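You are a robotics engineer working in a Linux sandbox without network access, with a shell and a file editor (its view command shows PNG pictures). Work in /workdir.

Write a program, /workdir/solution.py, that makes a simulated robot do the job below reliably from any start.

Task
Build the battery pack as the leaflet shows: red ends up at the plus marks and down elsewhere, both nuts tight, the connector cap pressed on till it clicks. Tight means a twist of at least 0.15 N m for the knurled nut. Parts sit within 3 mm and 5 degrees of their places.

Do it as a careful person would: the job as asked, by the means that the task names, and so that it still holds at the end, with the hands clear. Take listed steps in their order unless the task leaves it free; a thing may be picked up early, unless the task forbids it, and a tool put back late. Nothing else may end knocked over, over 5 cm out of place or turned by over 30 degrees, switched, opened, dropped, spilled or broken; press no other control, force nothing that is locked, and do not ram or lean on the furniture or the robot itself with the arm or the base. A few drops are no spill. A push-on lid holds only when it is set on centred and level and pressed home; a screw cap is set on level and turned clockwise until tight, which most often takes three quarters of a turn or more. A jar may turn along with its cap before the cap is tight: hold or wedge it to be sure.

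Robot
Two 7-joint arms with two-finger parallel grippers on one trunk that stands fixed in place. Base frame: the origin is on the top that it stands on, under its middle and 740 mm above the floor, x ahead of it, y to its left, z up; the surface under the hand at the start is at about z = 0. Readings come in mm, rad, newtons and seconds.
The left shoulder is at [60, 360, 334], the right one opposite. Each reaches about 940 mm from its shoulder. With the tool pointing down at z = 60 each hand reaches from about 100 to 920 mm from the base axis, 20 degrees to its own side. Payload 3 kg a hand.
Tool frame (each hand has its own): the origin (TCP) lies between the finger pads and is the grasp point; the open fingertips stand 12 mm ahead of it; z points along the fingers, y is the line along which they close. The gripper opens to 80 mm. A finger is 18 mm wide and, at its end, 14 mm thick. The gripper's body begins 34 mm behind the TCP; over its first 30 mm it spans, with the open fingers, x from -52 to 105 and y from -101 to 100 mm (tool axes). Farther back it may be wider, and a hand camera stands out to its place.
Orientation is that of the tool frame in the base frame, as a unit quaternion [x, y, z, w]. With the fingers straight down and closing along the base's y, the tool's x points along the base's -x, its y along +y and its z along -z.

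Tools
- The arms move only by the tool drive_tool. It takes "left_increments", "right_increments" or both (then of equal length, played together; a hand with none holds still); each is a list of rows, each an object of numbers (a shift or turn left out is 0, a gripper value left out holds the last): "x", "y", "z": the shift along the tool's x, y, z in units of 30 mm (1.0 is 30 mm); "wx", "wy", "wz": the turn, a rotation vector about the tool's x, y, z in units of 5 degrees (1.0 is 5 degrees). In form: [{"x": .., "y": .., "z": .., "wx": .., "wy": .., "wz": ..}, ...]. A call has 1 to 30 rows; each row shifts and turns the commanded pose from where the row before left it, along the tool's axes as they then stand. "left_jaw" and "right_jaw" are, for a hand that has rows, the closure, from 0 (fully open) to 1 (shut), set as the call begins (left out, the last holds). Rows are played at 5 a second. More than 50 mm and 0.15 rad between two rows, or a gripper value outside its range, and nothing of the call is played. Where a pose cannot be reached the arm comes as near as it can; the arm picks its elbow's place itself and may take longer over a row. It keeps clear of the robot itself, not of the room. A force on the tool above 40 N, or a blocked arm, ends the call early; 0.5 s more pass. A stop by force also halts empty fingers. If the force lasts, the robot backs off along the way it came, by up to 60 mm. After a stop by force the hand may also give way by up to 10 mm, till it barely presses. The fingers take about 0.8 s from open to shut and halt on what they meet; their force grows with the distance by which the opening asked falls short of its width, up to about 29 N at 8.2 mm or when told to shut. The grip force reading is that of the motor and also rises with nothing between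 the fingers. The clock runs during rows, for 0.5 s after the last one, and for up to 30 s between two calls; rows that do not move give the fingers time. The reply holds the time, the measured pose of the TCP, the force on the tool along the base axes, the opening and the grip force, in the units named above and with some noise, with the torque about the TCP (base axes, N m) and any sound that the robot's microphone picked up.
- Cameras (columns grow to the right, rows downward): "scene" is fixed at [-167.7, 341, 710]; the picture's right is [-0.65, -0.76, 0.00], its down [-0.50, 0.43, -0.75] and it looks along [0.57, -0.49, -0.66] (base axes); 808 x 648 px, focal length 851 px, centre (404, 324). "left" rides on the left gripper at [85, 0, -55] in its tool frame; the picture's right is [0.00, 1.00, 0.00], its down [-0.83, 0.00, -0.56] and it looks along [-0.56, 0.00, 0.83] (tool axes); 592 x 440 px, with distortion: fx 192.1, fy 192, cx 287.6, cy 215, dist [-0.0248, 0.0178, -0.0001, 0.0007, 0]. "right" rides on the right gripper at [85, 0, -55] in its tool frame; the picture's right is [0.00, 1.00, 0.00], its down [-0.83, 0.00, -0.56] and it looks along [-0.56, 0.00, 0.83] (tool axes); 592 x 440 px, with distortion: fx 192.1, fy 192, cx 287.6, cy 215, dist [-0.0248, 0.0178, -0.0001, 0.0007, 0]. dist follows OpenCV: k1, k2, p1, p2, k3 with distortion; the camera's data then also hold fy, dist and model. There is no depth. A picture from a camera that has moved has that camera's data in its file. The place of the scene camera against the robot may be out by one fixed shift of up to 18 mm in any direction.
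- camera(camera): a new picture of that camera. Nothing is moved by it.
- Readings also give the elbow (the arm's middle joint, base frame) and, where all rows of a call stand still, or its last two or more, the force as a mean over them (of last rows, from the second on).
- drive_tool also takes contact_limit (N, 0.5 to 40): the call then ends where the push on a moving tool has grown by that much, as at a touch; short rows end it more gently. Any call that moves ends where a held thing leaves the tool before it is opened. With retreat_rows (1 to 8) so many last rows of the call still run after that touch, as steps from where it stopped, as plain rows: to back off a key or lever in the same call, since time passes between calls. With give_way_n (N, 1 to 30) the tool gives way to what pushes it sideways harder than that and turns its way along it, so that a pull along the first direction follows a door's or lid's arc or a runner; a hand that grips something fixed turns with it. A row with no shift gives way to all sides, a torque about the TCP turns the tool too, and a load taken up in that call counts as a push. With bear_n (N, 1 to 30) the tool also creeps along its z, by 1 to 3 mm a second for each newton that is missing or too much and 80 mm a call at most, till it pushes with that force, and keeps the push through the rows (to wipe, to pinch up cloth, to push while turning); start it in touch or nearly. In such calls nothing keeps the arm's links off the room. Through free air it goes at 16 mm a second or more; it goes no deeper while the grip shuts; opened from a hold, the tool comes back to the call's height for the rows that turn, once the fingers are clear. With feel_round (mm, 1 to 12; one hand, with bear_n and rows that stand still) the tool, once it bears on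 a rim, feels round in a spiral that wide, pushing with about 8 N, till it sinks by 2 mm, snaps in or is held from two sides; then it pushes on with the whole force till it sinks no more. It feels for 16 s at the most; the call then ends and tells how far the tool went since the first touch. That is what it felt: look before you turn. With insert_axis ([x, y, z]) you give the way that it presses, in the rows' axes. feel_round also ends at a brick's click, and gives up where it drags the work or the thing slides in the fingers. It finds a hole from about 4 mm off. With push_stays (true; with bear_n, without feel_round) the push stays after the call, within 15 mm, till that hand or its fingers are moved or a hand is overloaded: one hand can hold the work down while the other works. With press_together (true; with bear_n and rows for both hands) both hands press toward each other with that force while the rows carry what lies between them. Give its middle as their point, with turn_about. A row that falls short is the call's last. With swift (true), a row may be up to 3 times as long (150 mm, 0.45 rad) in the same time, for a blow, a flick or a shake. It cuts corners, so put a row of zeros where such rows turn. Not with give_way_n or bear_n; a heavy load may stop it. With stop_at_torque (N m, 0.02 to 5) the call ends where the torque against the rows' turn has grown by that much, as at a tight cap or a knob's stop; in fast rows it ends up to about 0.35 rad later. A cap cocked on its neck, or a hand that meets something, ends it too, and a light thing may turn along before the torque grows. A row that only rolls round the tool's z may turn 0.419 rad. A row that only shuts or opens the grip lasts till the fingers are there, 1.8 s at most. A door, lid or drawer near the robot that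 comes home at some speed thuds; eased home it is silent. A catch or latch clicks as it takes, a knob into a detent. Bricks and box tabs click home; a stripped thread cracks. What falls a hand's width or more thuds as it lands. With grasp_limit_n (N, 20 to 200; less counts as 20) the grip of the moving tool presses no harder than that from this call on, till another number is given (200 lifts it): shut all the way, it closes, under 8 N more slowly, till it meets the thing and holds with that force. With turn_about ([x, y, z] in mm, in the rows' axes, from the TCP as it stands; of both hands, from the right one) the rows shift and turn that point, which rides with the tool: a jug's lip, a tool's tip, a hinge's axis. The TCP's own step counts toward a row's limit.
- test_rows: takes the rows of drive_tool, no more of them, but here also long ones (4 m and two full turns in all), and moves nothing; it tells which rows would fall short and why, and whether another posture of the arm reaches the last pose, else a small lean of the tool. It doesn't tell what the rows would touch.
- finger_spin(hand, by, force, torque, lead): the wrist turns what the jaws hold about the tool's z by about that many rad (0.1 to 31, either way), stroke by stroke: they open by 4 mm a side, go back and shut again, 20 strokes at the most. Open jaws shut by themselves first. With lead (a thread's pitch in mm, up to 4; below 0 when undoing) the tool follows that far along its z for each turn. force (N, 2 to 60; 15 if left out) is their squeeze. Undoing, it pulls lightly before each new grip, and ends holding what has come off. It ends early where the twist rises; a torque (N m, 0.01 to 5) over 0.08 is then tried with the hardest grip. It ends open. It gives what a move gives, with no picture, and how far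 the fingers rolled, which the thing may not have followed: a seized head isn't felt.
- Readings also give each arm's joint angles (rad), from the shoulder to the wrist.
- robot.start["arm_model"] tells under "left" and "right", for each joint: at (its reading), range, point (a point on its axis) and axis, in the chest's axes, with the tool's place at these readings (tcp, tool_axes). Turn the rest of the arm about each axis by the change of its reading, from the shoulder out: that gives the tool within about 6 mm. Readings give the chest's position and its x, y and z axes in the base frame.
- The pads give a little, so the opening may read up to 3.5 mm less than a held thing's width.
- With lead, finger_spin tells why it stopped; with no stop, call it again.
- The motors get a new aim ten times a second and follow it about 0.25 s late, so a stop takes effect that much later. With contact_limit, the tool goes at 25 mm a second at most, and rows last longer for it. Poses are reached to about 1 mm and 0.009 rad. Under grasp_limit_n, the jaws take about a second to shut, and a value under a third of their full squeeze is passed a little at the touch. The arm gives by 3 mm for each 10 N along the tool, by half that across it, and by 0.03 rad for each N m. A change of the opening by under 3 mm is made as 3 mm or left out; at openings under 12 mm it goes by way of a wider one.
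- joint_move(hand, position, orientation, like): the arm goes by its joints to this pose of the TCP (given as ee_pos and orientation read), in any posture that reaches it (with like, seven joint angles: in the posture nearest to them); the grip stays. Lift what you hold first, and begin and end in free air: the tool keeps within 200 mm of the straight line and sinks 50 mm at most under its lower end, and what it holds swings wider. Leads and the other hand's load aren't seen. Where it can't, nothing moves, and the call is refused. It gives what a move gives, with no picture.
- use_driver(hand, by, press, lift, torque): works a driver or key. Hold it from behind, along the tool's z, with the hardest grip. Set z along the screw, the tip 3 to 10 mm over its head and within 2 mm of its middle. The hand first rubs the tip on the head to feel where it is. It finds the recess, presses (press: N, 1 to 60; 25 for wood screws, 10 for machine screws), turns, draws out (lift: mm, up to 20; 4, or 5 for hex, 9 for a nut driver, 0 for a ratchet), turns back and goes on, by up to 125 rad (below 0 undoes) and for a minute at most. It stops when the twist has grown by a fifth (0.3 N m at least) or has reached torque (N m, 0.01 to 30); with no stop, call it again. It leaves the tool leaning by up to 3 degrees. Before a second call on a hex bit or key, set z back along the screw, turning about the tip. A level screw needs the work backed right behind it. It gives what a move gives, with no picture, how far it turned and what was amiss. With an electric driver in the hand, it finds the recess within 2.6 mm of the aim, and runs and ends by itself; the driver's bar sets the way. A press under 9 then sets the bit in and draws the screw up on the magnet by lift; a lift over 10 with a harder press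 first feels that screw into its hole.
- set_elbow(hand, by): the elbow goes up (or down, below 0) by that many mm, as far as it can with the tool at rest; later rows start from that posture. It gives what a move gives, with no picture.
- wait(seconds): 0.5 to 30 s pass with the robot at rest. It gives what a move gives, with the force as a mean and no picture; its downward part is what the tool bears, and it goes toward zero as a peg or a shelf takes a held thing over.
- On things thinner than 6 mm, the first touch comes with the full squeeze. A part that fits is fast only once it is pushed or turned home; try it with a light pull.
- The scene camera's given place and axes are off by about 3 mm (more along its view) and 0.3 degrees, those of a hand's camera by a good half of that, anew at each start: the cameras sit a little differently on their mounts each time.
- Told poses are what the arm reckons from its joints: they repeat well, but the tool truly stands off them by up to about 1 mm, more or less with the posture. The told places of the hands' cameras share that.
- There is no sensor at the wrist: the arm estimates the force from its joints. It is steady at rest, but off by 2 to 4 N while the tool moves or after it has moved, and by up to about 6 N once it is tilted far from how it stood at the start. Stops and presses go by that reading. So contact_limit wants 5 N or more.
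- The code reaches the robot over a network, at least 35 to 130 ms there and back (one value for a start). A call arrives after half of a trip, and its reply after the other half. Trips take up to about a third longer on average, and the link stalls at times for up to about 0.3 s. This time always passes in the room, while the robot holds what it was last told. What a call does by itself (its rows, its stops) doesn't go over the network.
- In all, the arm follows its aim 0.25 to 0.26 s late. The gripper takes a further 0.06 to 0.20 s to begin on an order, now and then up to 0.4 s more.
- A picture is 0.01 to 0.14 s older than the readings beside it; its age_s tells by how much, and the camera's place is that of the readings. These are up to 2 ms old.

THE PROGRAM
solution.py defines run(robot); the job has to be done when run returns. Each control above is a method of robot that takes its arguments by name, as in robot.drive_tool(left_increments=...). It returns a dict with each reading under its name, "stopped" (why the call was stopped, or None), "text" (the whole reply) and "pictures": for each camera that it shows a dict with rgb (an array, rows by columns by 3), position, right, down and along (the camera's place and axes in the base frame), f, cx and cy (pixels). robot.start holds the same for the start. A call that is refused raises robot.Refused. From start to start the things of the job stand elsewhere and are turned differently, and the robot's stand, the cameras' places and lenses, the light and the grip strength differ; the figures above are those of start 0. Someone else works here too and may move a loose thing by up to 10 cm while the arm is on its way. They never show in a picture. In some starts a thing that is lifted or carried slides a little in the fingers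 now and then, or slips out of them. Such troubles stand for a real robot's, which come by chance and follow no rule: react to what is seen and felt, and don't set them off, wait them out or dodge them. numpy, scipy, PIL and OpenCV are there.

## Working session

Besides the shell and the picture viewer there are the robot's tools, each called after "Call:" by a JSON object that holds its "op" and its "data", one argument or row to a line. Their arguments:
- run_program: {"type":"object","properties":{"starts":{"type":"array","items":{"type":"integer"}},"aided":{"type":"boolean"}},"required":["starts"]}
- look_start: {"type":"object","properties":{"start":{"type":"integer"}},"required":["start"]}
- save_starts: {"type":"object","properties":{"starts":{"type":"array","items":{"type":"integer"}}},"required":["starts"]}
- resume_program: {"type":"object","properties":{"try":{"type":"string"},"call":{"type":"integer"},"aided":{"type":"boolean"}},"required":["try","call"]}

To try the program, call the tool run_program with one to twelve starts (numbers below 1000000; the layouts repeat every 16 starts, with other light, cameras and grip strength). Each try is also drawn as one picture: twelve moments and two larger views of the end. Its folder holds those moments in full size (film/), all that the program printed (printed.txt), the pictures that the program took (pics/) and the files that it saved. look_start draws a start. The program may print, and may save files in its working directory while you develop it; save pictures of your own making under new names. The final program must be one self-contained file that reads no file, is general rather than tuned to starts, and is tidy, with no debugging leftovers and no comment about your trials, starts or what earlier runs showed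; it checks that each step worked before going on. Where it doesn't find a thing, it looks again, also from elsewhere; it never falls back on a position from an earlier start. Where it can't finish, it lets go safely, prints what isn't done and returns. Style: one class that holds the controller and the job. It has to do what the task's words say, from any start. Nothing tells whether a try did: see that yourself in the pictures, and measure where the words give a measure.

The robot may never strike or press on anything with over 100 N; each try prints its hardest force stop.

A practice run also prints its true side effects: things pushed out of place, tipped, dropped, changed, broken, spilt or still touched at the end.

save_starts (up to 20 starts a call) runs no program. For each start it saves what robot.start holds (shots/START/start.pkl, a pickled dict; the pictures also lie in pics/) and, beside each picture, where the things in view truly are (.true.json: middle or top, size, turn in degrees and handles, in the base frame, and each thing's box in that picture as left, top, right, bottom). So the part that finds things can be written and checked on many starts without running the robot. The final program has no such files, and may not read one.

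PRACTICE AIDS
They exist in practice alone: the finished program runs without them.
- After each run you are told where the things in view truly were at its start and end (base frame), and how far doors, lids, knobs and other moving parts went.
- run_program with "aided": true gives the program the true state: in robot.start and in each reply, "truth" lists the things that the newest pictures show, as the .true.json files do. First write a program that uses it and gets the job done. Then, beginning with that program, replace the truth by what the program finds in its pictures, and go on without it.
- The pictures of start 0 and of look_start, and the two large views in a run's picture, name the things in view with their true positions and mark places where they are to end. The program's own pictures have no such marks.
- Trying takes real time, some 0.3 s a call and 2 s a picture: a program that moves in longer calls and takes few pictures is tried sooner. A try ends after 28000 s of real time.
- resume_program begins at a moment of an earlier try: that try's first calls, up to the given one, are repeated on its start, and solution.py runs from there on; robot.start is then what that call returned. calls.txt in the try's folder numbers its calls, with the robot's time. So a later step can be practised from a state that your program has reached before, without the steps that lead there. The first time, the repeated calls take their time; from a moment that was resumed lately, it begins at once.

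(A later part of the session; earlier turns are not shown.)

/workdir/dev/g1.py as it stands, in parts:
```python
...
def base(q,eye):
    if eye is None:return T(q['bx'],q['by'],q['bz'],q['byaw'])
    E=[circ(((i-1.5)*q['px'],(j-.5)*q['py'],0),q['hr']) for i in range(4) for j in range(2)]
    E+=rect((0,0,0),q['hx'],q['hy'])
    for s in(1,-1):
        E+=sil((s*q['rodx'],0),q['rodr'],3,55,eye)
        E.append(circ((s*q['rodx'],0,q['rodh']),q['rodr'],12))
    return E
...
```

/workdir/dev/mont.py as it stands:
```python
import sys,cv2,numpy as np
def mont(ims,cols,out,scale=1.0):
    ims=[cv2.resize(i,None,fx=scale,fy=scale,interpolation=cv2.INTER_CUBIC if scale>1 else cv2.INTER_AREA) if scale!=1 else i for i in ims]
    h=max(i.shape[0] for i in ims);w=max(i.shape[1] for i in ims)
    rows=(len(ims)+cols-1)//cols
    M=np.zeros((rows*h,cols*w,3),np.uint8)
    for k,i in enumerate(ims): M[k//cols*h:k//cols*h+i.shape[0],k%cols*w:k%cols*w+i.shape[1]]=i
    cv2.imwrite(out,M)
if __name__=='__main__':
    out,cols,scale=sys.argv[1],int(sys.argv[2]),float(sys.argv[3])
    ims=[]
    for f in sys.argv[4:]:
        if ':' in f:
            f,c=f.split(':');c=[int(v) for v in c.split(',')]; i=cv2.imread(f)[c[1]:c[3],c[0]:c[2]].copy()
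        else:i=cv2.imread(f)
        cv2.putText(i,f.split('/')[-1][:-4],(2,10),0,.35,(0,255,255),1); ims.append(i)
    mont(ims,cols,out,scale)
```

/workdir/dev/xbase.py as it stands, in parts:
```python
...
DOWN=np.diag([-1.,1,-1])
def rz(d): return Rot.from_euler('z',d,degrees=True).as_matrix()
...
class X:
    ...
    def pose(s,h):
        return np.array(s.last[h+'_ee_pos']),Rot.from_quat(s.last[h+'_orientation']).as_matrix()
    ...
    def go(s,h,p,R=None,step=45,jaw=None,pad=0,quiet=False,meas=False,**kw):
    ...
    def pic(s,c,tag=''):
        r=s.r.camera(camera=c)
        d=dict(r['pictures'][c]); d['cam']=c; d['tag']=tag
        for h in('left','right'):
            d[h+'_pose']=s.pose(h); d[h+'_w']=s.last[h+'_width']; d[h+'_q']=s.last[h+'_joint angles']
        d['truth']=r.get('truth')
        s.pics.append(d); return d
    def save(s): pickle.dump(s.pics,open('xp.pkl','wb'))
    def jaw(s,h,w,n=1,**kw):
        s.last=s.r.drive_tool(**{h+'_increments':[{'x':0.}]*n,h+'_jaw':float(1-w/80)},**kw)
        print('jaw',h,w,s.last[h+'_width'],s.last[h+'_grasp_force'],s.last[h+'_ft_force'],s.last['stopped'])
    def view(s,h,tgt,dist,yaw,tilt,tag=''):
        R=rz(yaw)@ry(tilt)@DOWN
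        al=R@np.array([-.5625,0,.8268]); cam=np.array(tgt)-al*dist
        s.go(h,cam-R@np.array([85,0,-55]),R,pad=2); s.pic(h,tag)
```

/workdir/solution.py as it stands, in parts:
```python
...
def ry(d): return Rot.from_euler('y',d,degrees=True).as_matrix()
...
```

View /workdir/v/a.png

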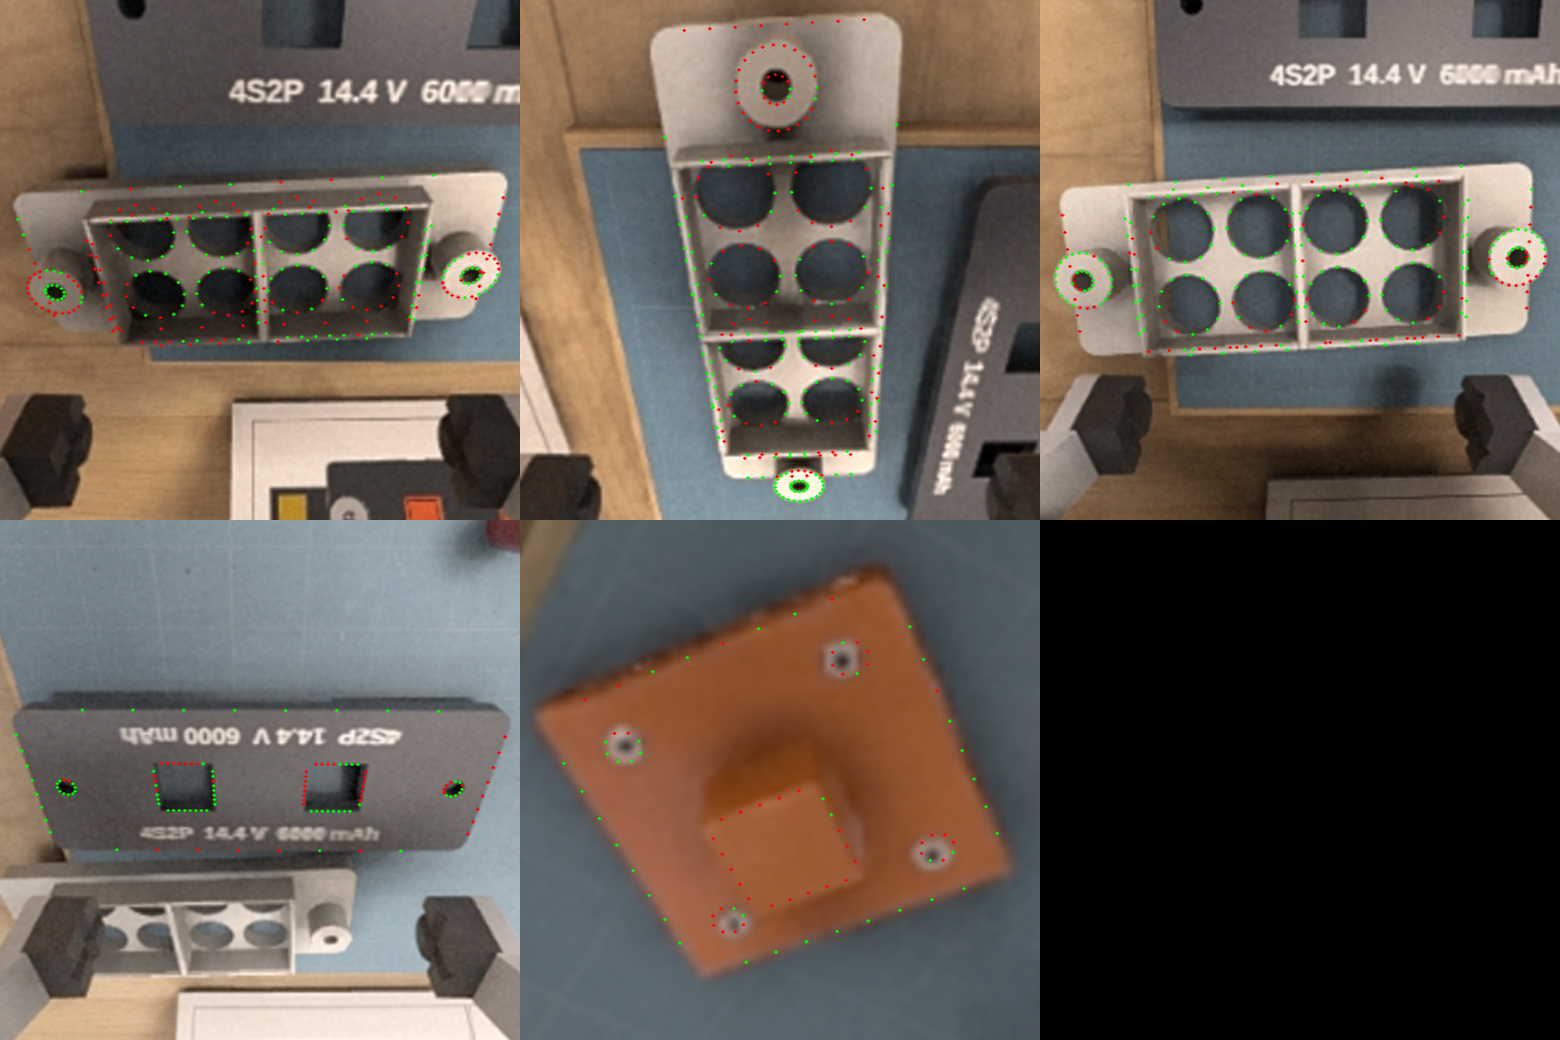

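View /workdir/v/b.png

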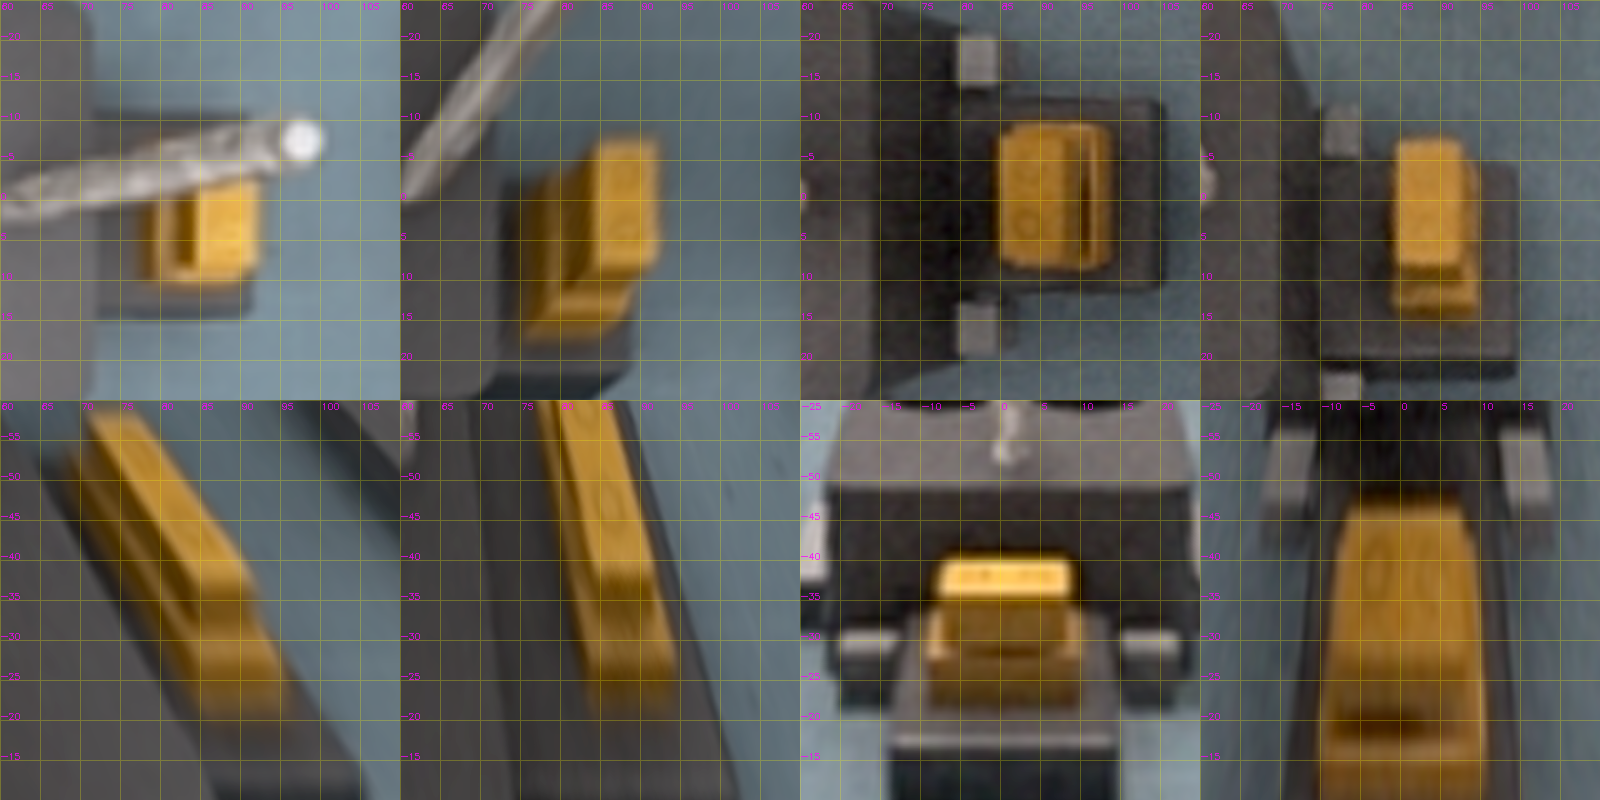

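```bash
cd /workdir
cat >> dev/xbase.py <<'EOF'
    def extra(s):
        t=[l for l in s.last['text'].split('\n') if not l.startswith(('time','left_','right_','chest')) and 'joints allow' not in l]
        if t: print('   >>',' | '.join(t)[:400])
    def mv(s,h,p,R=None,step=45,**kw):
        if R is None:R=s.cmd[h][1]
        s.go(h,p,R,step=step,quiet=True,**kw); q,Q=s.pose(h)
        e=q-np.array(p)
        if np.linalg.norm(e)>2.5 or s.last['stopped']: print('mv',h,np.round(p,1),'err',e.round(1),s.last[h+'_ft_force']); s.extra()
    def fine(s,h,p,R,tol=.3):
        p=np.array(p,float)
        for i in range(5):
            q,Q=s.pose(h); e=p-q; w=Rot.from_matrix(R@Q.T).as_rotvec()
            if np.linalg.norm(e[:2])<tol and np.linalg.norm(w)<.005: break
            c,C=s.cmd[h]; s.go(h,c+e*.8,Rot.from_rotvec(w*.8).as_matrix()@C,quiet=True,pad=1)
        print('fine',i,e.round(2),np.degrees(w).round(2))
    def call(s,h,rows,tag,**kw):
        s.last=s.r.drive_tool(**{h+'_increments':rows},**kw); s.st(h,tag)
    def st(s,h,tag):
        r=s.last;q,Q=s.pose(h)
        print(tag,q,'tilt',np.degrees(Q[:2,2]).round(1),'F',r[h+'_ft_force'],'w',r[h+'_width'],'t',r['time']); s.extra()
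    def sync(s,h): s.cmd[h]=s.pose(h)
    def pick(s,h,p,yaw,w,zs=170):
        R=rz(yaw)@DOWN
        s.mv(h,[p[0],p[1],zs],R,jaw=1-w/80); s.mv(h,np.add(p,[0,0,15]),R); s.fine(h,np.add(p,[0,0,15]),R,.5); s.mv(h,s.cmd[h][0]-[0,0,15],step=8,pad=1); s.jaw(h,0)
        off=np.array(p)-s.pose(h)[0]; s.st(h,'picked'); s.mv(h,[p[0],p[1],zs],R,step=25); return off
EOF
cat dev/xbase.py > solution.py; cat >> solution.py <<'EOF'
def run(robot):
    sys.stdout=open('log.txt','w',buffering=1)
    x=X(robot)
    L,Rr='left','right'
    x.mv(L,[400,200,250],DOWN); x.mv(Rr,[400,-350,250],DOWN)
    x.view(Rr,[340,-70,70],260,90,-25,'spot')
    ups=[(242,135),(436,-6),(423,-155),(454,-105)];downs=[(362,86),(424,86),(424,132),(362,178)]
    offs=[(0,0),(.7,0),(0,1.5),(2,1),(0,0),(0,0),(0,0),(0,0)]
    k=0
    for i in range(4):
        for j in range(2):
            c=(ups if i%2==0 else downs).pop(0); print('--- cell',i,j,c,offs[k])
            if c[1]<-100: x.mv(Rr,[400,-450,250],DOWN)
            x.pick(L,[c[0],c[1],81],-90 if c[0]<450 else -60,36,190)
            t=np.array([340+(j-.5)*23+offs[k][0],-70-(i-1.5)*23+offs[k][1]]);k+=1
            R=rz(-90)@DOWN
            x.mv(L,[*t,190],R); x.mv(L,[*t,111],R,step=25); x.fine(L,[*t,111],R); x.pic(L,'over')
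            x.call(L,[dict(z=2/30)]*5,'down',contact_limit=5)
            if x.last['stopped']:
                x.call(L,[{'x':0}],'feel',bear_n=6,feel_round=4)
            x.sync(L); p=x.pose(L)[0]
            if i==0 and j==0:
                x.call(L,[dict(z=3/30)]*10,'bottom',contact_limit=6); x.sync(L)
                x.call(L,[{'x':0}]*3,'rest')
            else:
                x.mv(L,[p[0],p[1],97],R,step=4,contact_limit=8); x.st(L,'in')
            x.jaw(L,28); x.mv(L,[*t,130],R,step=15); x.pic(L,'after'); x.mv(L,[*t,190],R)
    x.save()
EOF
```

```text
(no output)
```

Call:
{"op": "run_program", "data": {
  "starts": [3]
}}

```text
start 3: the program ran to its end; ended at 184 s after 165 calls; force stops 0; side effects: none; picture: runs/006_start3/film.png
truly, at the start (base frame, mm): lithium cell middle [362.0, 178.0, 47.0], turned -90.0 degrees; lithium cell middle [242.0, 135.0, 47.0], turned -154.0 degrees; lithium cell middle [423.0, -155.0, 47.0], turned 75.0 degrees; lithium cell middle [424.0, 132.0, 47.0], turned 120.0 degrees; lithium cell middle [362.0, 86.0, 47.0], turned -170.0 degrees; lithium cell middle [424.0, 86.0, 47.0], turned -100.0 degrees; lithium cell middle [454.0, -105.0, 47.0], turned -4.0 degrees; lithium cell middle [436.0, -6.0, 47.0], turned -149.0 degrees; rod sleeve middle [232.0, 57.0, 29.0], turned -116.0 degrees; contact bridge middle [267.0, -51.0, 22.0], turned 143.0 degrees; rod sleeve middle [220.0, -198.0, 29.0], turned -142.0 degrees; contact bridge middle [218.0, -357.0, 19.0], turned 152.0 degrees; cell collar middle [430.0, -268.0, 24.0], turned -90.0 degrees; pack cover middle [344.0, -272.0, 25.0], turned -90.0 degrees; knurled nut middle [276.0, 26.0, 21.0], turned 96.0 degrees; knurled nut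 middle [195.0, -24.0, 7.0], turned 16.0 degrees
truly, at the end (base frame, mm): lithium cell middle [352.0, -104.0, 52.0], turned -90.0 degrees; lithium cell middle [329.0, -35.0, 52.0], turned -154.0 degrees; lithium cell middle [329.0, -81.0, 52.0], turned 74.0 degrees; lithium cell middle [329.0, -104.0, 52.0], turned 120.0 degrees; lithium cell middle [329.0, -58.0, 52.0], turned -170.0 degrees; lithium cell middle [352.0, -59.0, 52.0], turned -100.0 degrees; lithium cell middle [352.0, -81.0, 52.0], turned -34.0 degrees; lithium cell middle [352.0, -36.0, 52.0], turned -149.0 degrees; contact bridge middle [267.0, -51.0, 22.0], turned 143.0 degrees; rod sleeve middle [220.0, -198.0, 29.0], turned -142.0 degrees; contact bridge middle [218.0, -357.0, 19.0], turned 152.0 degrees; cell collar middle [430.0, -268.0, 24.0], turned -90.0 degrees; pack cover middle [344.0, -272.0, 25.0], turned -90.0 degrees; knurled nut middle [276.0, 26.0, 21.0], turned 96.0 degrees; knurled nut middle [195.0, -24.0, 7.0], turned 16.0 degrees; connector cap middle [259.0, -144.0, 22.0], turned -141.0 degrees
```

```bash
cd /workdir; R=$(ls -d runs/* | tail -1); echo $R; cut -c1-330 $R/log.txt | sed 's/  */ /g' | grep -v '^jaw'
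```

```text
runs/006_start3
go right [ 340. -193.1 189.1] err [-0.1 -0.7 -0.4] [-0.41 0.1 -0.06] F [0.8, 1.5, 0.9] w 80.0 t 6.3 None []
--- cell 0 0 (242, 135) (0, 0)
fine 4 [-0.5 -0.5 -0.3] [ 0.24 -0.41 0.16]
picked [241.7 135.3 81. ] tilt [0.2 0.1] F [-2.0, 0.4, -0.4] w 17.2 t 17.9
fine 3 [0. 0. 0.3] [ 0. -0.16 0.16]
down [328.5 -36. 101.4] tilt [-0.2 0. ] F [-1.0, -0.4, 0.9] w 17.2 t 27.1
bottom [328.8 -36.1 86.1] tilt [-0.2 0. ] F [-1.3, 0.3, 1.6] w 17.2 t 29.0
 >> stopped in row 7 (left hand): the force on the tool changed by as much as was asked; the commanded pose now lies on the row's line, as far along as the tool got
rest [328.8 -36.1 86.1] tilt [-0.2 0. ] F [-1.4, 0.0, 1.5] w 17.2 t 30.2
--- cell 0 1 (436, -6) (0.7, 0)
fine 4 [-0.2 0. 0.5] [ 0.08 -0.08 -0.16]
picked [435.7 -5.7 80.6] tilt [-0.1 -0.1] F [-1.1, -0.4, 1.4] w 17.2 t 43.4
fine 4 [ 0.3 -0.5 0.5] [-0.41 -0.24 -0.16]
down [351.7 -35.7 101.3] tilt [ 0.1 -0.2] F [-1.7, -1.3, -1.2] w 17.2 t 53.8
in [351.7 -35.3 96.4] tilt [ 0.2 -0. ] F [0.0, -0.8, 0.0] w 17.2 t 54.8
--- cell 1 0 (362, 86) (0, 1.5)
fine 1 [ 0.1 -0.4 0. ] [-0.16 -0. 0.16]
picked [361.8 86.7 81.3] tilt [-0.1 0.2] F [-1.0, 0.1, -0.2] w 17.2 t 63.7
fine 0 [-0.1 0.1 0.6] [-0.24 -0.08 0. ]
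down [328.6 -57.2 101. ] tilt [-0.1 0.2] F [-0.6, 0.0, -0.7] w 17.2 t 69.9
in [328.5 -57.1 97. ] tilt [-0.1 0.2] F [-0.6, -1.5, 0.2] w 17.2 t 70.7
--- cell 1 1 (424, 86) (2, 1)
fine 2 [-0.3 -0.2 -0.1] [0. 0. 0.16]
picked [424.5 86.3 80.5] tilt [0. 0.] F [-1.3, -1.3, 0.3] w 17.2 t 80.8
fine 2 [-0.2 0.2 -0.2] [0. 0. 0.16]
down [353.3 -58. 106.5] tilt [-0.2 0. ] F [-1.7, -0.4, 0.6] w 17.2 t 88.8
 >> stopped in row 4 (left hand): the force on the tool changed by as much as was asked; the commanded pose now lies on the row's line, as far along as the tool got
feel [352.8 -58. 95.9] tilt [-0.8 0. ] F [-1.1, -1.2, -1.0] w 17.2 t 92.2
 >> the left tool went since the first touch: [0.0, 0.0, -9.9] | stopped in row 1 (left hand): it sank and bears again, or is held from two sides; the commanded pose is now the measured one
in [352.7 -58.1 96.8] tilt [-0.2 -0.1] F [-1.2, -0.8, -1.3] w 17.2 t 93.0
--- cell 2 0 (423, -155) (0, 0)
fine 0 [0.2 0.2 0. ] [-0.16 -0. 0. ]
picked [ 423.2 -154.6 81.2] tilt [0. 0.2] F [-1.2, -1.6, -0.6] w 17.1 t 103.8
fine 4 [ 0.1 0.6 -0.4] [-0.08 0.08 0. ]
down [328.8 -81.4 101.3] tilt [0.1 0.1] F [-1.4, -0.8, -0.8] w 17.1 t 114.3
in [328.9 -81.5 96.7] tilt [-0.1 -0.2] F [-0.7, 0.3, 0.0] w 17.1 t 115.3
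--- cell 2 1 (454, -105) (0, 0)
fine 2 [ 0.2 -0.2 0.1] [-0.2 0.11 0.1 ]
picked [ 454.1 -104.9 80.9] tilt [0.2 0.1] F [-1.5, -0.3, 1.2] w 17.2 t 126.0
fine 4 [-0.2 0.5 -0.3] [0.16 0. 0.32]
down [351.7 -81.1 100.9] tilt [ 0. -0.2] F [-1.6, -0.6, -0.4] w 17.2 t 136.8
in [351.3 -81. 97.2] tilt [-0. 0.3] F [-1.3, -0.6, 0.4] w 17.2 t 137.6
--- cell 3 0 (424, 132) (0, 0)
fine 1 [-0.1 -0.2 -0.3] [ 0. -0.16 -0.16]
picked [423.3 132.6 81.2] tilt [-0.2 0. ] F [-1.0, -0.3, -0.7] w 17.2 t 147.0
fine 1 [ 0.2 -0.1 -0.5] [-0.08 -0.24 -0.08]
down [ 328. -104.3 101.1] tilt [-0.2 0.1] F [0.1, -1.3, -0.3] w 17.2 t 154.3
in [ 328.1 -104.4 97.1] tilt [ 0.2 -0.1] F [-0.5, 0.4, 0.2] w 17.2 t 155.3
--- cell 3 1 (362, 178) (0, 0)
fine 4 [0.1 0.2 0.2] [ 0. -0.16 -0.16]
picked [362. 177.7 81.2] tilt [-0.2 -0. ] F [-1.0, 0.3, 1.2] w 17.2 t 167.9
fine 4 [ 0.4 -0.2 0. ] [-0. 0.16 0. ]
down [ 351.9 -104.8 100.9] tilt [0.2 0. ] F [-0.6, 0.6, 0.4] w 17.2 t 179.8
in [ 351.9 -104.8 97.1] tilt [-0.4 0.2] F [-1.1, 0.0, 0.2] w 17.2 t 180.5
```

```bash
cd /workdir; cat dev/xbase.py > solution.py; cat >> solution.py <<'EOF'
def run(robot):
    sys.stdout=open('log.txt','w',buffering=1)
    x=X(robot)
    L,Rr='left','right'
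    def ins(h,t,R,z0,z1,w,zs=190,lim=5,bear=6):
        x.mv(h,[*t,zs],R); x.mv(h,[*t,z0+5],R,step=25); x.fine(h,[*t,z0+5],R); x.pic(h,'over')
        for k in range(3):
            p=x.pose(h)[0]
            x.mv(h,[*x.cmd[h][0][:2],z1],R,step=4,contact_limit=lim); x.st(h,'down')
            if not x.last['stopped'] or x.pose(h)[0][2]<z1+4: break
            x.call(h,[{'x':0}],'feel',bear_n=bear,feel_round=4); x.sync(h)
        x.sync(h); x.pic(h,'in')
        if w: x.jaw(h,w); x.mv(h,x.cmd[h][0]+[0,0,40],R,step=15); x.pic(h,'after'); x.mv(h,[*t,zs],R)
    for c,t in(((232,57),(340,-10)),((220,-198),(340.8,-131))):
        print('--- sleeve')
        x.pick(L,[*c,45],-90,30,190); ins(L,t,rz(-90)@DOWN,135,73,25)
    x.mv(L,[400,250,250],DOWN)
    print('--- collar'); R=rz(90)@DOWN
    x.pick(Rr,[430,-268,27.5],90,66,190); ins(Rr,(340,-70),R,117.5,79.5,62)
    print('--- bridge')
    x.pick(Rr,[267,-51,31.5],53,30,190); ins(Rr,(340.6,-47.5),R,106,99,22)
    x.save()
EOF
```

```text
(no output)
```

Call:
{"op": "resume_program", "data": {
  "try": "006_start3",
  "call": 165
}}

```text
start 3: the program ran to its end; ended at 306 s after 91 calls; force stops 3, the hardest at 49 N; side effects: pk collar is still touched; picture: runs/007_start3/film.png
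truly, at the start (base frame, mm): lithium cell middle [362.0, 178.0, 47.0], turned -90.0 degrees; lithium cell middle [242.0, 135.0, 47.0], turned -154.0 degrees; lithium cell middle [423.0, -155.0, 47.0], turned 75.0 degrees; lithium cell middle [424.0, 132.0, 47.0], turned 120.0 degrees; lithium cell middle [362.0, 86.0, 47.0], turned -170.0 degrees; lithium cell middle [424.0, 86.0, 47.0], turned -100.0 degrees; lithium cell middle [454.0, -105.0, 47.0], turned -4.0 degrees; lithium cell middle [436.0, -6.0, 47.0], turned -149.0 degrees; rod sleeve middle [232.0, 57.0, 29.0], turned -116.0 degrees; contact bridge middle [267.0, -51.0, 22.0], turned 143.0 degrees; rod sleeve middle [220.0, -198.0, 29.0], turned -142.0 degrees; contact bridge middle [218.0, -357.0, 19.0], turned 152.0 degrees; cell collar middle [430.0, -268.0, 24.0], turned -90.0 degrees; pack cover middle [344.0, -272.0, 25.0], turned -90.0 degrees; knurled nut middle [276.0, 26.0, 21.0], turned 96.0 degrees; knurled nut middle [195.0, -24.0, 7.0], turned 16.0 degrees
truly, at the end (base frame, mm): lithium cell middle [351.0, -104.0, 52.0], turned -90.0 degrees; lithium cell middle [329.0, -35.0, 52.0], turned -154.0 degrees; lithium cell middle [329.0, -81.0, 52.0], turned 74.0 degrees; lithium cell middle [329.0, -104.0, 52.0], turned 120.0 degrees; lithium cell middle [329.0, -58.0, 52.0], turned -170.0 degrees; lithium cell middle [352.0, -58.0, 52.0], turned -100.0 degrees; lithium cell middle [352.0, -81.0, 52.0], turned -34.0 degrees; lithium cell middle [352.0, -35.0, 52.0], turned -149.0 degrees; rod sleeve middle [341.0, -9.0, 56.0], turned -113.0 degrees; contact bridge middle [267.0, -51.0, 22.0], turned 143.0 degrees; rod sleeve middle [340.0, -129.0, 56.0], turned -142.0 degrees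; contact bridge middle [218.0, -359.0, 18.0], turned 154.0 degrees; cell collar middle [340.0, -69.0, 174.0], turned -90.0 degrees; pack cover middle [344.0, -272.0, 25.0], turned -90.0 degrees; knurled nut middle [276.0, 26.0, 21.0], turned 96.0 degrees; knurled nut middle [195.0, -24.0, 7.0], turned 16.0 degrees
```

```bash
cd /workdir; R=$(ls -d runs/* | tail -1); echo $R; cut -c1-230 $R/log.txt | sed 's/  */ /g; s/the commanded pose.*//' | grep -v '^jaw' | uniq
```

```text
runs/007_start3
--- sleeve
fine 3 [0. 0.2 0.7] [ 0.08 -0.24 0. ]
picked [231.8 56.9 44.6] tilt [-0.2 -0.1] F [-1.4, -0.4, -1.0] w 11.6 t 192.2
fine 4 [ 0.3 0. -0.2] [-0.24 -0.08 0. ]
mv left [341. -10.5 73. ] err [-1.1 0.4 61.2] [-1.7, -0.2, -0.3]
 >> stopped in row 3 (left hand): the force on the tool changed by as much as was asked; 
down [339.9 -10.1 134.2] tilt [-0.1 0.2] F [-1.7, -0.2, -0.3] w 11.6 t 203.5
 >> stopped in row 3 (left hand): the force on the tool changed by as much as was asked; 
feel [339.2 -9.5 71.6] tilt [ 0.2 -0.1] F [-0.1, -2.2, 1.3] w 11.6 t 214.1
 >> the left tool went since the first touch: [-1.4, 1.2, 0.1] | stopped in row 1 (left hand): it sank and bears again, or is held from two sides; 
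down [340. -9.6 73.5] tilt [ 0.2 -0.1] F [-1.1, -1.1, 0.7] w 11.6 t 215.6
--- sleeve
fine 4 [0.1 0.2 0.2] [-0.24 -0.08 -0.16]
picked [ 220. -198.4 45.2] tilt [-0.2 -0.3] F [-0.6, -1.5, 0.6] w 12.0 t 230.6
fine 1 [0. 0.1 0.1] [-0.08 -0.08 -0.16]
mv left [ 341.1 -130.6 73. ] err [-0.1 -0.3 62.3] [-1.0, -0.5, -0.6]
 >> stopped in row 3 (left hand): the force on the tool changed by as much as was asked; 
down [ 341. -130.9 135.3] tilt [-0.1 0.1] F [-1.0, -0.5, -0.6] w 12.0 t 236.9
 >> stopped in row 3 (left hand): the force on the tool changed by as much as was asked; 
feel [ 339.9 -130.5 72.2] tilt [-0.4 0.1] F [-2.3, -1.4, 1.8] w 12.0 t 245.2
 >> the left tool went since the first touch: [-1.2, 0.5, -62.7] | stopped in row 1 (left hand): it sank and bears again, or is held from two sides; 
down [ 339.6 -130.6 73.1] tilt [ 0.1 -0.1] F [-1.3, -2.1, 0.6] w 12.0 t 245.9
--- collar
fine 4 [0.2 0.1 0.1] [-0.24 -0.08 0.16]
picked [ 430.3 -268.1 27.1] tilt [0.2 0. ] F [-0.4, 2.2, 0.3] w 51.6 t 264.2
fine 4 [0.2 0.3 0.4] [-0. -0.16 -0. ]
mv right [339.9 -69.8 79.5] err [-0.1 0.3 3.6] [-0.7, 1.4, 3.4]
 >> stopped in row 11 (right hand): the force on the tool changed by as much as was asked; 
down [339.8 -69.5 83.1] tilt [-0.2 0. ] F [-0.7, 1.4, 3.4] w 51.6 t 276.8
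 >> stopped in row 11 (right hand): the force on the tool changed by as much as was asked; 
--- bridge
mv right [267. -51. 46.5] err [0.2 0.3 7.8] [0.9, 2.5, 3.0]
 >> stops so far: 1, the hardest at 40 N | stopped in row 4 (right hand): the force on the tool passed its limit at 40 N (the readings are from after the stop); 
fine 4 [-1.2 -0.6 -5.6] [0.98 1.9 0.38]
mv right [267.2 -50.9 32.6] err [ 1.7 0.5 17.6] [0.7, 0.9, 1.8]
 >> stops so far: 3, the hardest at 49 N | stopped in row 3 (right hand): the force on the tool passed its limit at 49 N (the readings are from after the stop); 
picked [268.6 -50. 50.7] tilt [ 3.1 -0.8] F [0.5, -0.1, 6.0] w 0.0 t 290.7
 >> stops so far: 3, the hardest at 49 N
mv right [340.6 -47.5 190. ] err [ 2.3 -0.3 -2.4] [0.1, 1.7, -0.3]
 >> stops so far: 3, the hardest at 49 N
mv right [340.6 -47.5 111. ] err [ 0.9 -0.4 -2.5] [-0.2, 1.1, 1.3]
 >> stops so far: 3, the hardest at 49 N
fine 1 [0. 0.2 0.5] [-0.08 -0.24 -0.08]
mv right [339.9 -47.2 99. ] err [ 0.7 0.2 -2.3] [1.8, 1.8, 1.8]
 >> stops so far: 3, the hardest at 49 N | stopped in row 4 (right hand): the force on the tool changed by as much as was asked; 
down [340.6 -47. 96.7] tilt [-1.1 0.4] F [1.8, 1.8, 1.8] w 0.0 t 298.3
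 >> stops so far: 3, the hardest at 49 N | stopped in row 4 (right hand): the force on the tool changed by as much as was asked; 
```

```bash
cd /workdir; awk '$2>275 && $2<288' runs/007_start3/calls.txt | tr '\n' ';'; python3 - <<'EOF'
t=open('solution.py').read()
t=t[:t.index("    for c,t in(((232")]+'''
    print('--- bridge'); G=ry(-20)@DOWN
    R=rz(-37)@G; p=np.array([267,-51,32.5])-R[:,2]*1
    x.mv(Rr,[267,-51,190],R,jaw=1-30/80); x.mv(Rr,p+[0,0,15]); x.fine(Rr,p+[0,0,15],R); x.mv(Rr,x.cmd[Rr][0]-[0,0,15],step=8,pad=1); x.jaw(Rr,0); x.st(Rr,'picked'); x.mv(Rr,[267,-51,190])
    ins(Rr,(340.6,-47.5-.3),rz(90)@G,107.5,100,22)
    print('--- cover'); R=rz(90)@DOWN
    x.pick(Rr,[344,-272,28],90,66,190); ins(Rr,(340,-70),R,110,92.5,62)
    x.mv(Rr,[400,-350,250],DOWN)
    print('--- nut'); R=rz(0)@DOWN
    x.pick(L,[276,26,28],0,36,190); 
    t=(340,-10)
    x.mv(L,[*t,190],R); x.mv(L,[*t,123],R,step=25); x.fine(L,[*t,123],R); x.pic(L,'over')
    x.mv(L,[*x.cmd[L][0][:2],108],R,step=3,contact_limit=5); x.st(L,'down'); x.pic(L,'on')
    x.call(L,[{'x':0}],'feel',bear_n=5,feel_round=3); x.pic(L,'on')
    for k in range(4):
        x.last=robot.finger_spin(hand=L,by=20,lead=.8,torque=.2); x.st(L,'spin'); x.pic(L,'spun')
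    x.sync(L); x.mv(L,[*t,190],R); x.mv(L,[400,250,250],DOWN)
    x.save()
'''
t=t.replace("    x.mv(L,[400,200,250],DOWN)","")
open('solution.py','w').write(t)
EOF
```

```text
231 276.8 s drive_tool;232 276.8 s camera;233 277.8 s drive_tool;234 279.0 s drive_tool;235 279.0 s camera;236 280.1 s drive_tool;237 281.7 s drive_tool;238 283.7 s drive_tool;239 284.6 s drive_tool;240 285.6 s drive_tool;241 286.6 s drive_tool;242 287.5 s drive_tool;
```

Call:
{"op": "resume_program", "data": {
  "try": "007_start3",
  "call": 236
}}

```text
start 3: the program ran to its end; ended at 698 s after 86 calls; force stops 1, the hardest at 40 N; side effects: none; picture: runs/008_start3/film.png
truly, at the start (base frame, mm): lithium cell middle [362.0, 178.0, 47.0], turned -90.0 degrees; lithium cell middle [242.0, 135.0, 47.0], turned -154.0 degrees; lithium cell middle [423.0, -155.0, 47.0], turned 75.0 degrees; lithium cell middle [424.0, 132.0, 47.0], turned 120.0 degrees; lithium cell middle [362.0, 86.0, 47.0], turned -170.0 degrees; lithium cell middle [424.0, 86.0, 47.0], turned -100.0 degrees; lithium cell middle [454.0, -105.0, 47.0], turned -4.0 degrees; lithium cell middle [436.0, -6.0, 47.0], turned -149.0 degrees; rod sleeve middle [232.0, 57.0, 29.0], turned -116.0 degrees; contact bridge middle [267.0, -51.0, 22.0], turned 143.0 degrees; rod sleeve middle [220.0, -198.0, 29.0], turned -142.0 degrees; contact bridge middle [218.0, -357.0, 19.0], turned 152.0 degrees; cell collar middle [430.0, -268.0, 24.0], turned -90.0 degrees; pack cover middle [344.0, -272.0, 25.0], turned -90.0 degrees; knurled nut middle [276.0, 26.0, 21.0], turned 96.0 degrees; knurled nut middle [195.0, -24.0, 7.0], turned 16.0 degrees
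truly, at the end (base frame, mm): lithium cell middle [351.0, -104.0, 52.0], turned -90.0 degrees; lithium cell middle [328.0, -35.0, 52.0], turned -157.0 degrees; lithium cell middle [328.0, -81.0, 52.0], turned 75.0 degrees; lithium cell middle [328.0, -104.0, 52.0], turned 120.0 degrees; lithium cell middle [328.0, -58.0, 52.0], turned -171.0 degrees; lithium cell middle [352.0, -58.0, 52.0], turned -100.0 degrees; lithium cell middle [351.0, -81.0, 52.0], turned -34.0 degrees; lithium cell middle [352.0, -35.0, 52.0], turned -149.0 degrees; rod sleeve middle [341.0, -10.0, 56.0], turned -115.0 degrees; contact bridge middle [407.0, 19.0, 22.0], turned 28.0 degrees; rod sleeve middle [340.0, -129.0, 56.0], turned -143.0 degrees; contact bridge middle [219.0, -366.0, 16.0], turned 159.0 degrees; cell collar middle [433.0, -268.0, 24.0], turned -90.0 degrees; pack cover middle [381.0, 29.0, 67.0], turned 44.0 degrees; knurled nut middle [341.0, -10.0, 100.0], turned -127.0 degrees; knurled nut middle [195.0, -24.0, 7.0], turned 16.0 degrees
```

```bash
cd /workdir; R=$(ls -d runs/* | tail -1); echo $R; cut -c1-330 $R/log.txt | sed 's/  */ /g; s/the commanded pose.*//' | grep -v '^jaw' | uniq
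```

```text
runs/008_start3
--- bridge
fine 3 [0.03 0.21 0.14] [-0.12 0.08 0.03]
picked [266.5 -51.2 33.5] tilt [ 15.4 -11.6] F [-0.3, 0.0, 0.4] w 13.1 t 288.3
 >> stops so far: 1, the hardest at 40 N
fine 4 [-0.3 0.2 0.2] [ 0.05 -0.07 -0.09]
mv right [340.5 -47.3 100. ] err [ 0.3 -0.4 8.3] [0.4, 2.2, 2.3]
 >> stops so far: 1, the hardest at 40 N | stopped in row 3 (right hand): the force on the tool changed by as much as was asked; 
down [340.8 -47.7 108.3] tilt [-0.1 19.5] F [0.4, 2.2, 2.3] w 13.0 t 300.9
 >> stops so far: 1, the hardest at 40 N | stopped in row 3 (right hand): the force on the tool changed by as much as was asked; 
feel [345.8 -46.7 107. ] tilt [ 0. 19.6] F [-0.9, 4.7, 10.7] w 13.0 t 318.1
 >> the right tool went since the first touch: [4.9, 0.5, -1.0] | stops so far: 1, the hardest at 40 N
mv right [345.8 -46.7 100. ] err [0.4 0. 7. ] [0.0, 2.0, 3.2]
 >> stops so far: 1, the hardest at 40 N | stopped in row 2 (right hand): the force on the tool changed by as much as was asked; 
down [346.2 -46.7 107. ] tilt [ 0.1 19.5] F [0.0, 2.0, 3.2] w 13.0 t 319.1
 >> stops so far: 1, the hardest at 40 N | stopped in row 2 (right hand): the force on the tool changed by as much as was asked; 
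feel [347.7 -50.3 106.9] tilt [ 0.3 19.5] F [1.8, 5.3, 9.7] w 13.0 t 336.2
 >> the right tool went since the first touch: [1.8, -3.5, 0.0] | stops so far: 1, the hardest at 40 N
mv right [347.7 -50.3 100. ] err [-0.8 -0.8 7.1] [-0.5, 3.3, 3.2]
 >> stops so far: 1, the hardest at 40 N | stopped in row 2 (right hand): the force on the tool changed by as much as was asked; 
down [346.9 -51.1 107.1] tilt [ 0.2 19.6] F [-0.5, 3.3, 3.2] w 13.0 t 337.3
 >> stops so far: 1, the hardest at 40 N | stopped in row 2 (right hand): the force on the tool changed by as much as was asked; 
feel [351. -51.5 106.6] tilt [-0.1 19.5] F [-1.9, 5.4, 10.8] w 13.0 t 354.2
 >> the right tool went since the first touch: [4.5, -0.7, -0.1] | stops so far: 1, the hardest at 40 N
mv right [351. -51.5 146.6] err [-0.1 -1.8 -3.2] [-1.0, 2.0, 0.5]
 >> stops so far: 1, the hardest at 40 N
mv right [340.6 -47.8 190. ] err [-0.1 -2.1 -2.9] [-0.4, 2.4, 1.6]
 >> stops so far: 1, the hardest at 40 N
--- cover
mv right [ 344 -272 190] err [-1.2 -1.3 -2.8] [1.7, 2.4, 0.5]
 >> stops so far: 1, the hardest at 40 N
mv right [ 344 -272 43] err [-1.6 -0.5 -3.3] [-1.3, 1.8, 0.6]
 >> stops so far: 1, the hardest at 40 N
fine 4 [-0.2 0.5 -0.3] [ 0.08 -0.08 0.16]
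mv right [ 345.6 -270.6 31.4] err [-1.4 -1.6 -3.5] [0.6, 1.8, 1.0]
 >> stops so far: 1, the hardest at 40 N
picked [ 344. -272.2 27.8] tilt [-0.1 -0.1] F [0.9, 2.1, 1.3] w 51.0 t 369.6
 >> stops so far: 1, the hardest at 40 N
mv right [ 344 -272 190] err [-1.9 -1.2 -2.5] [-0.2, 2.3, -2.0]
 >> stops so far: 1, the hardest at 40 N
mv right [340 -70 190] err [-0.5 -1.3 -2.9] [-0.3, 0.5, 0.3]
 >> stops so far: 1, the hardest at 40 N
mv right [340 -70 115] err [-0.9 -1. -2.6] [0.5, 1.5, 1.0]
 >> stops so far: 1, the hardest at 40 N
fine 4 [ 0.1 -0.5 0. ] [-0. -0.16 -0. ]
mv right [340.8 -69.2 92.5] err [-0.1 -1.1 12.5] [0.2, 2.3, 1.4]
 >> stops so far: 1, the hardest at 40 N | stopped in row 5 (right hand): the force on the tool changed by as much as was asked; 
down [340.7 -70.3 105. ] tilt [-0.1 0.1] F [0.2, 2.3, 1.4] w 50.9 t 381.9
 >> stops so far: 1, the hardest at 40 N | stopped in row 5 (right hand): the force on the tool changed by as much as was asked; 
feel [339.9 -69.6 104.8] tilt [0.1 0.7] F [1.0, 1.3, 2.1] w 50.9 t 394.9
 >> the right tool went since the first touch: [-1.1, 0.4, -0.2] | stops so far: 1, the hardest at 40 N | stopped in row 1 (right hand): it sank and bears again, or is held from two sides; 
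mv right [339.9 -69.6 92.5] err [ 0.2 0.1 12.3] [0.5, 1.1, 3.1]
 >> stops so far: 1, the hardest at 40 N | stopped in row 2 (right hand): the force on the tool changed by as much as was asked; 
down [340.1 -69.5 104.8] tilt [0.1 0.7] F [0.5, 1.1, 3.1] w 50.9 t 395.9
 >> stops so far: 1, the hardest at 40 N | stopped in row 2 (right hand): the force on the tool changed by as much as was asked; 
feel [339.8 -71.5 103.8] tilt [0.1 1. ] F [-1.7, 5.1, 3.5] w 51.0 t 412.9
 >> the right tool went since the first touch: [-0.3, -1.9, -0.6] | stops so far: 1, the hardest at 40 N
mv right [339.8 -71.5 92.5] err [ 0. 0. 11.6] [0.2, 5.6, 0.1]
 >> stops so far: 1, the hardest at 40 N | stopped in row 2 (right hand): the force on the tool changed by as much as was asked; 
down [339.8 -71.5 104.1] tilt [0.2 0.9] F [0.2, 5.6, 0.1] w 51.0 t 413.8
 >> stops so far: 1, the hardest at 40 N | stopped in row 2 (right hand): the force on the tool changed by as much as was asked; 
feel [338.7 -70.4 104.3] tilt [0.8 0.5] F [2.1, 1.5, 0.6] w 51.4 t 424.3
 >> the right tool went since the first touch: [-1.6, 1.1, 0.5] | stops so far: 1, the hardest at 40 N | stopped in row 1 (right hand): it sank and bears again, or is held from two sides; 
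--- nut
fine 2 [ 0. -0.3 0.4] [ 0.11 0.23 -0.11]
picked [276.1 26.2 27.9] tilt [ 0.2 -0.1] F [-1.0, -0.8, 0.9] w 19.1 t 438.0
 >> stops so far: 1, the hardest at 40 N
fine 4 [-0.3 -0.5 -0.5] [-0.11 -0.34 0.34]
mv left [339.1 -10.6 108. ] err [0.9 0.2 7.6] [-1.5, -0.6, 0.0]
 >> stops so far: 1, the hardest at 40 N | stopped in row 4 (left hand): the force on the tool changed by as much as was asked; 
down [340. -10.4 115.6] tilt [ 0.2 -0.1] F [-1.5, -0.6, 0.0] w 19.1 t 448.4
 >> stops so far: 1, the hardest at 40 N | stopped in row 4 (left hand): the force on the tool changed by as much as was asked; 
feel [341. -10.2 115.2] tilt [ 0.3 -0.5] F [-2.0, -2.9, 1.3] w 18.9 t 455.2
 >> the left tool went since the first touch: [1.0, 0.2, -0.2] | stops so far: 1, the hardest at 40 N | stopped in row 1 (left hand): it sank and bears again, or is held from two sides; 
spin [340.2 -9.3 113.3] tilt [-0.7 -0.4] F [-1.1, -1.5, -0.2] w 31.0 t 517.9
 >> stops so far: 1, the hardest at 40 N | fingers rolled: 19.722 | strokes: 7
spin [340.3 -9.3 110.5] tilt [-0.5 0.1] F [-1.0, -0.1, 0.5] w 31.0 t 578.7
 >> stops so far: 1, the hardest at 40 N | fingers rolled: 15.708 | strokes: 6
spin [340.7 -9.6 108.4] tilt [-0.4 0.2] F [-2.0, 0.3, 1.5] w 31.0 t 650.1
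 >> stops so far: 1, the hardest at 40 N | fingers rolled: 18.85 | strokes: 7
spin [340.5 -10. 107.1] tilt [-0.6 0.2] F [-1.8, -0.9, -0.8] w 30.8 t 693.9
 >> stops so far: 1, the hardest at 40 N | fingers rolled: 6.353 | strokes: 5 | stopped: the twist at the wrist rose to the torque asked for
```

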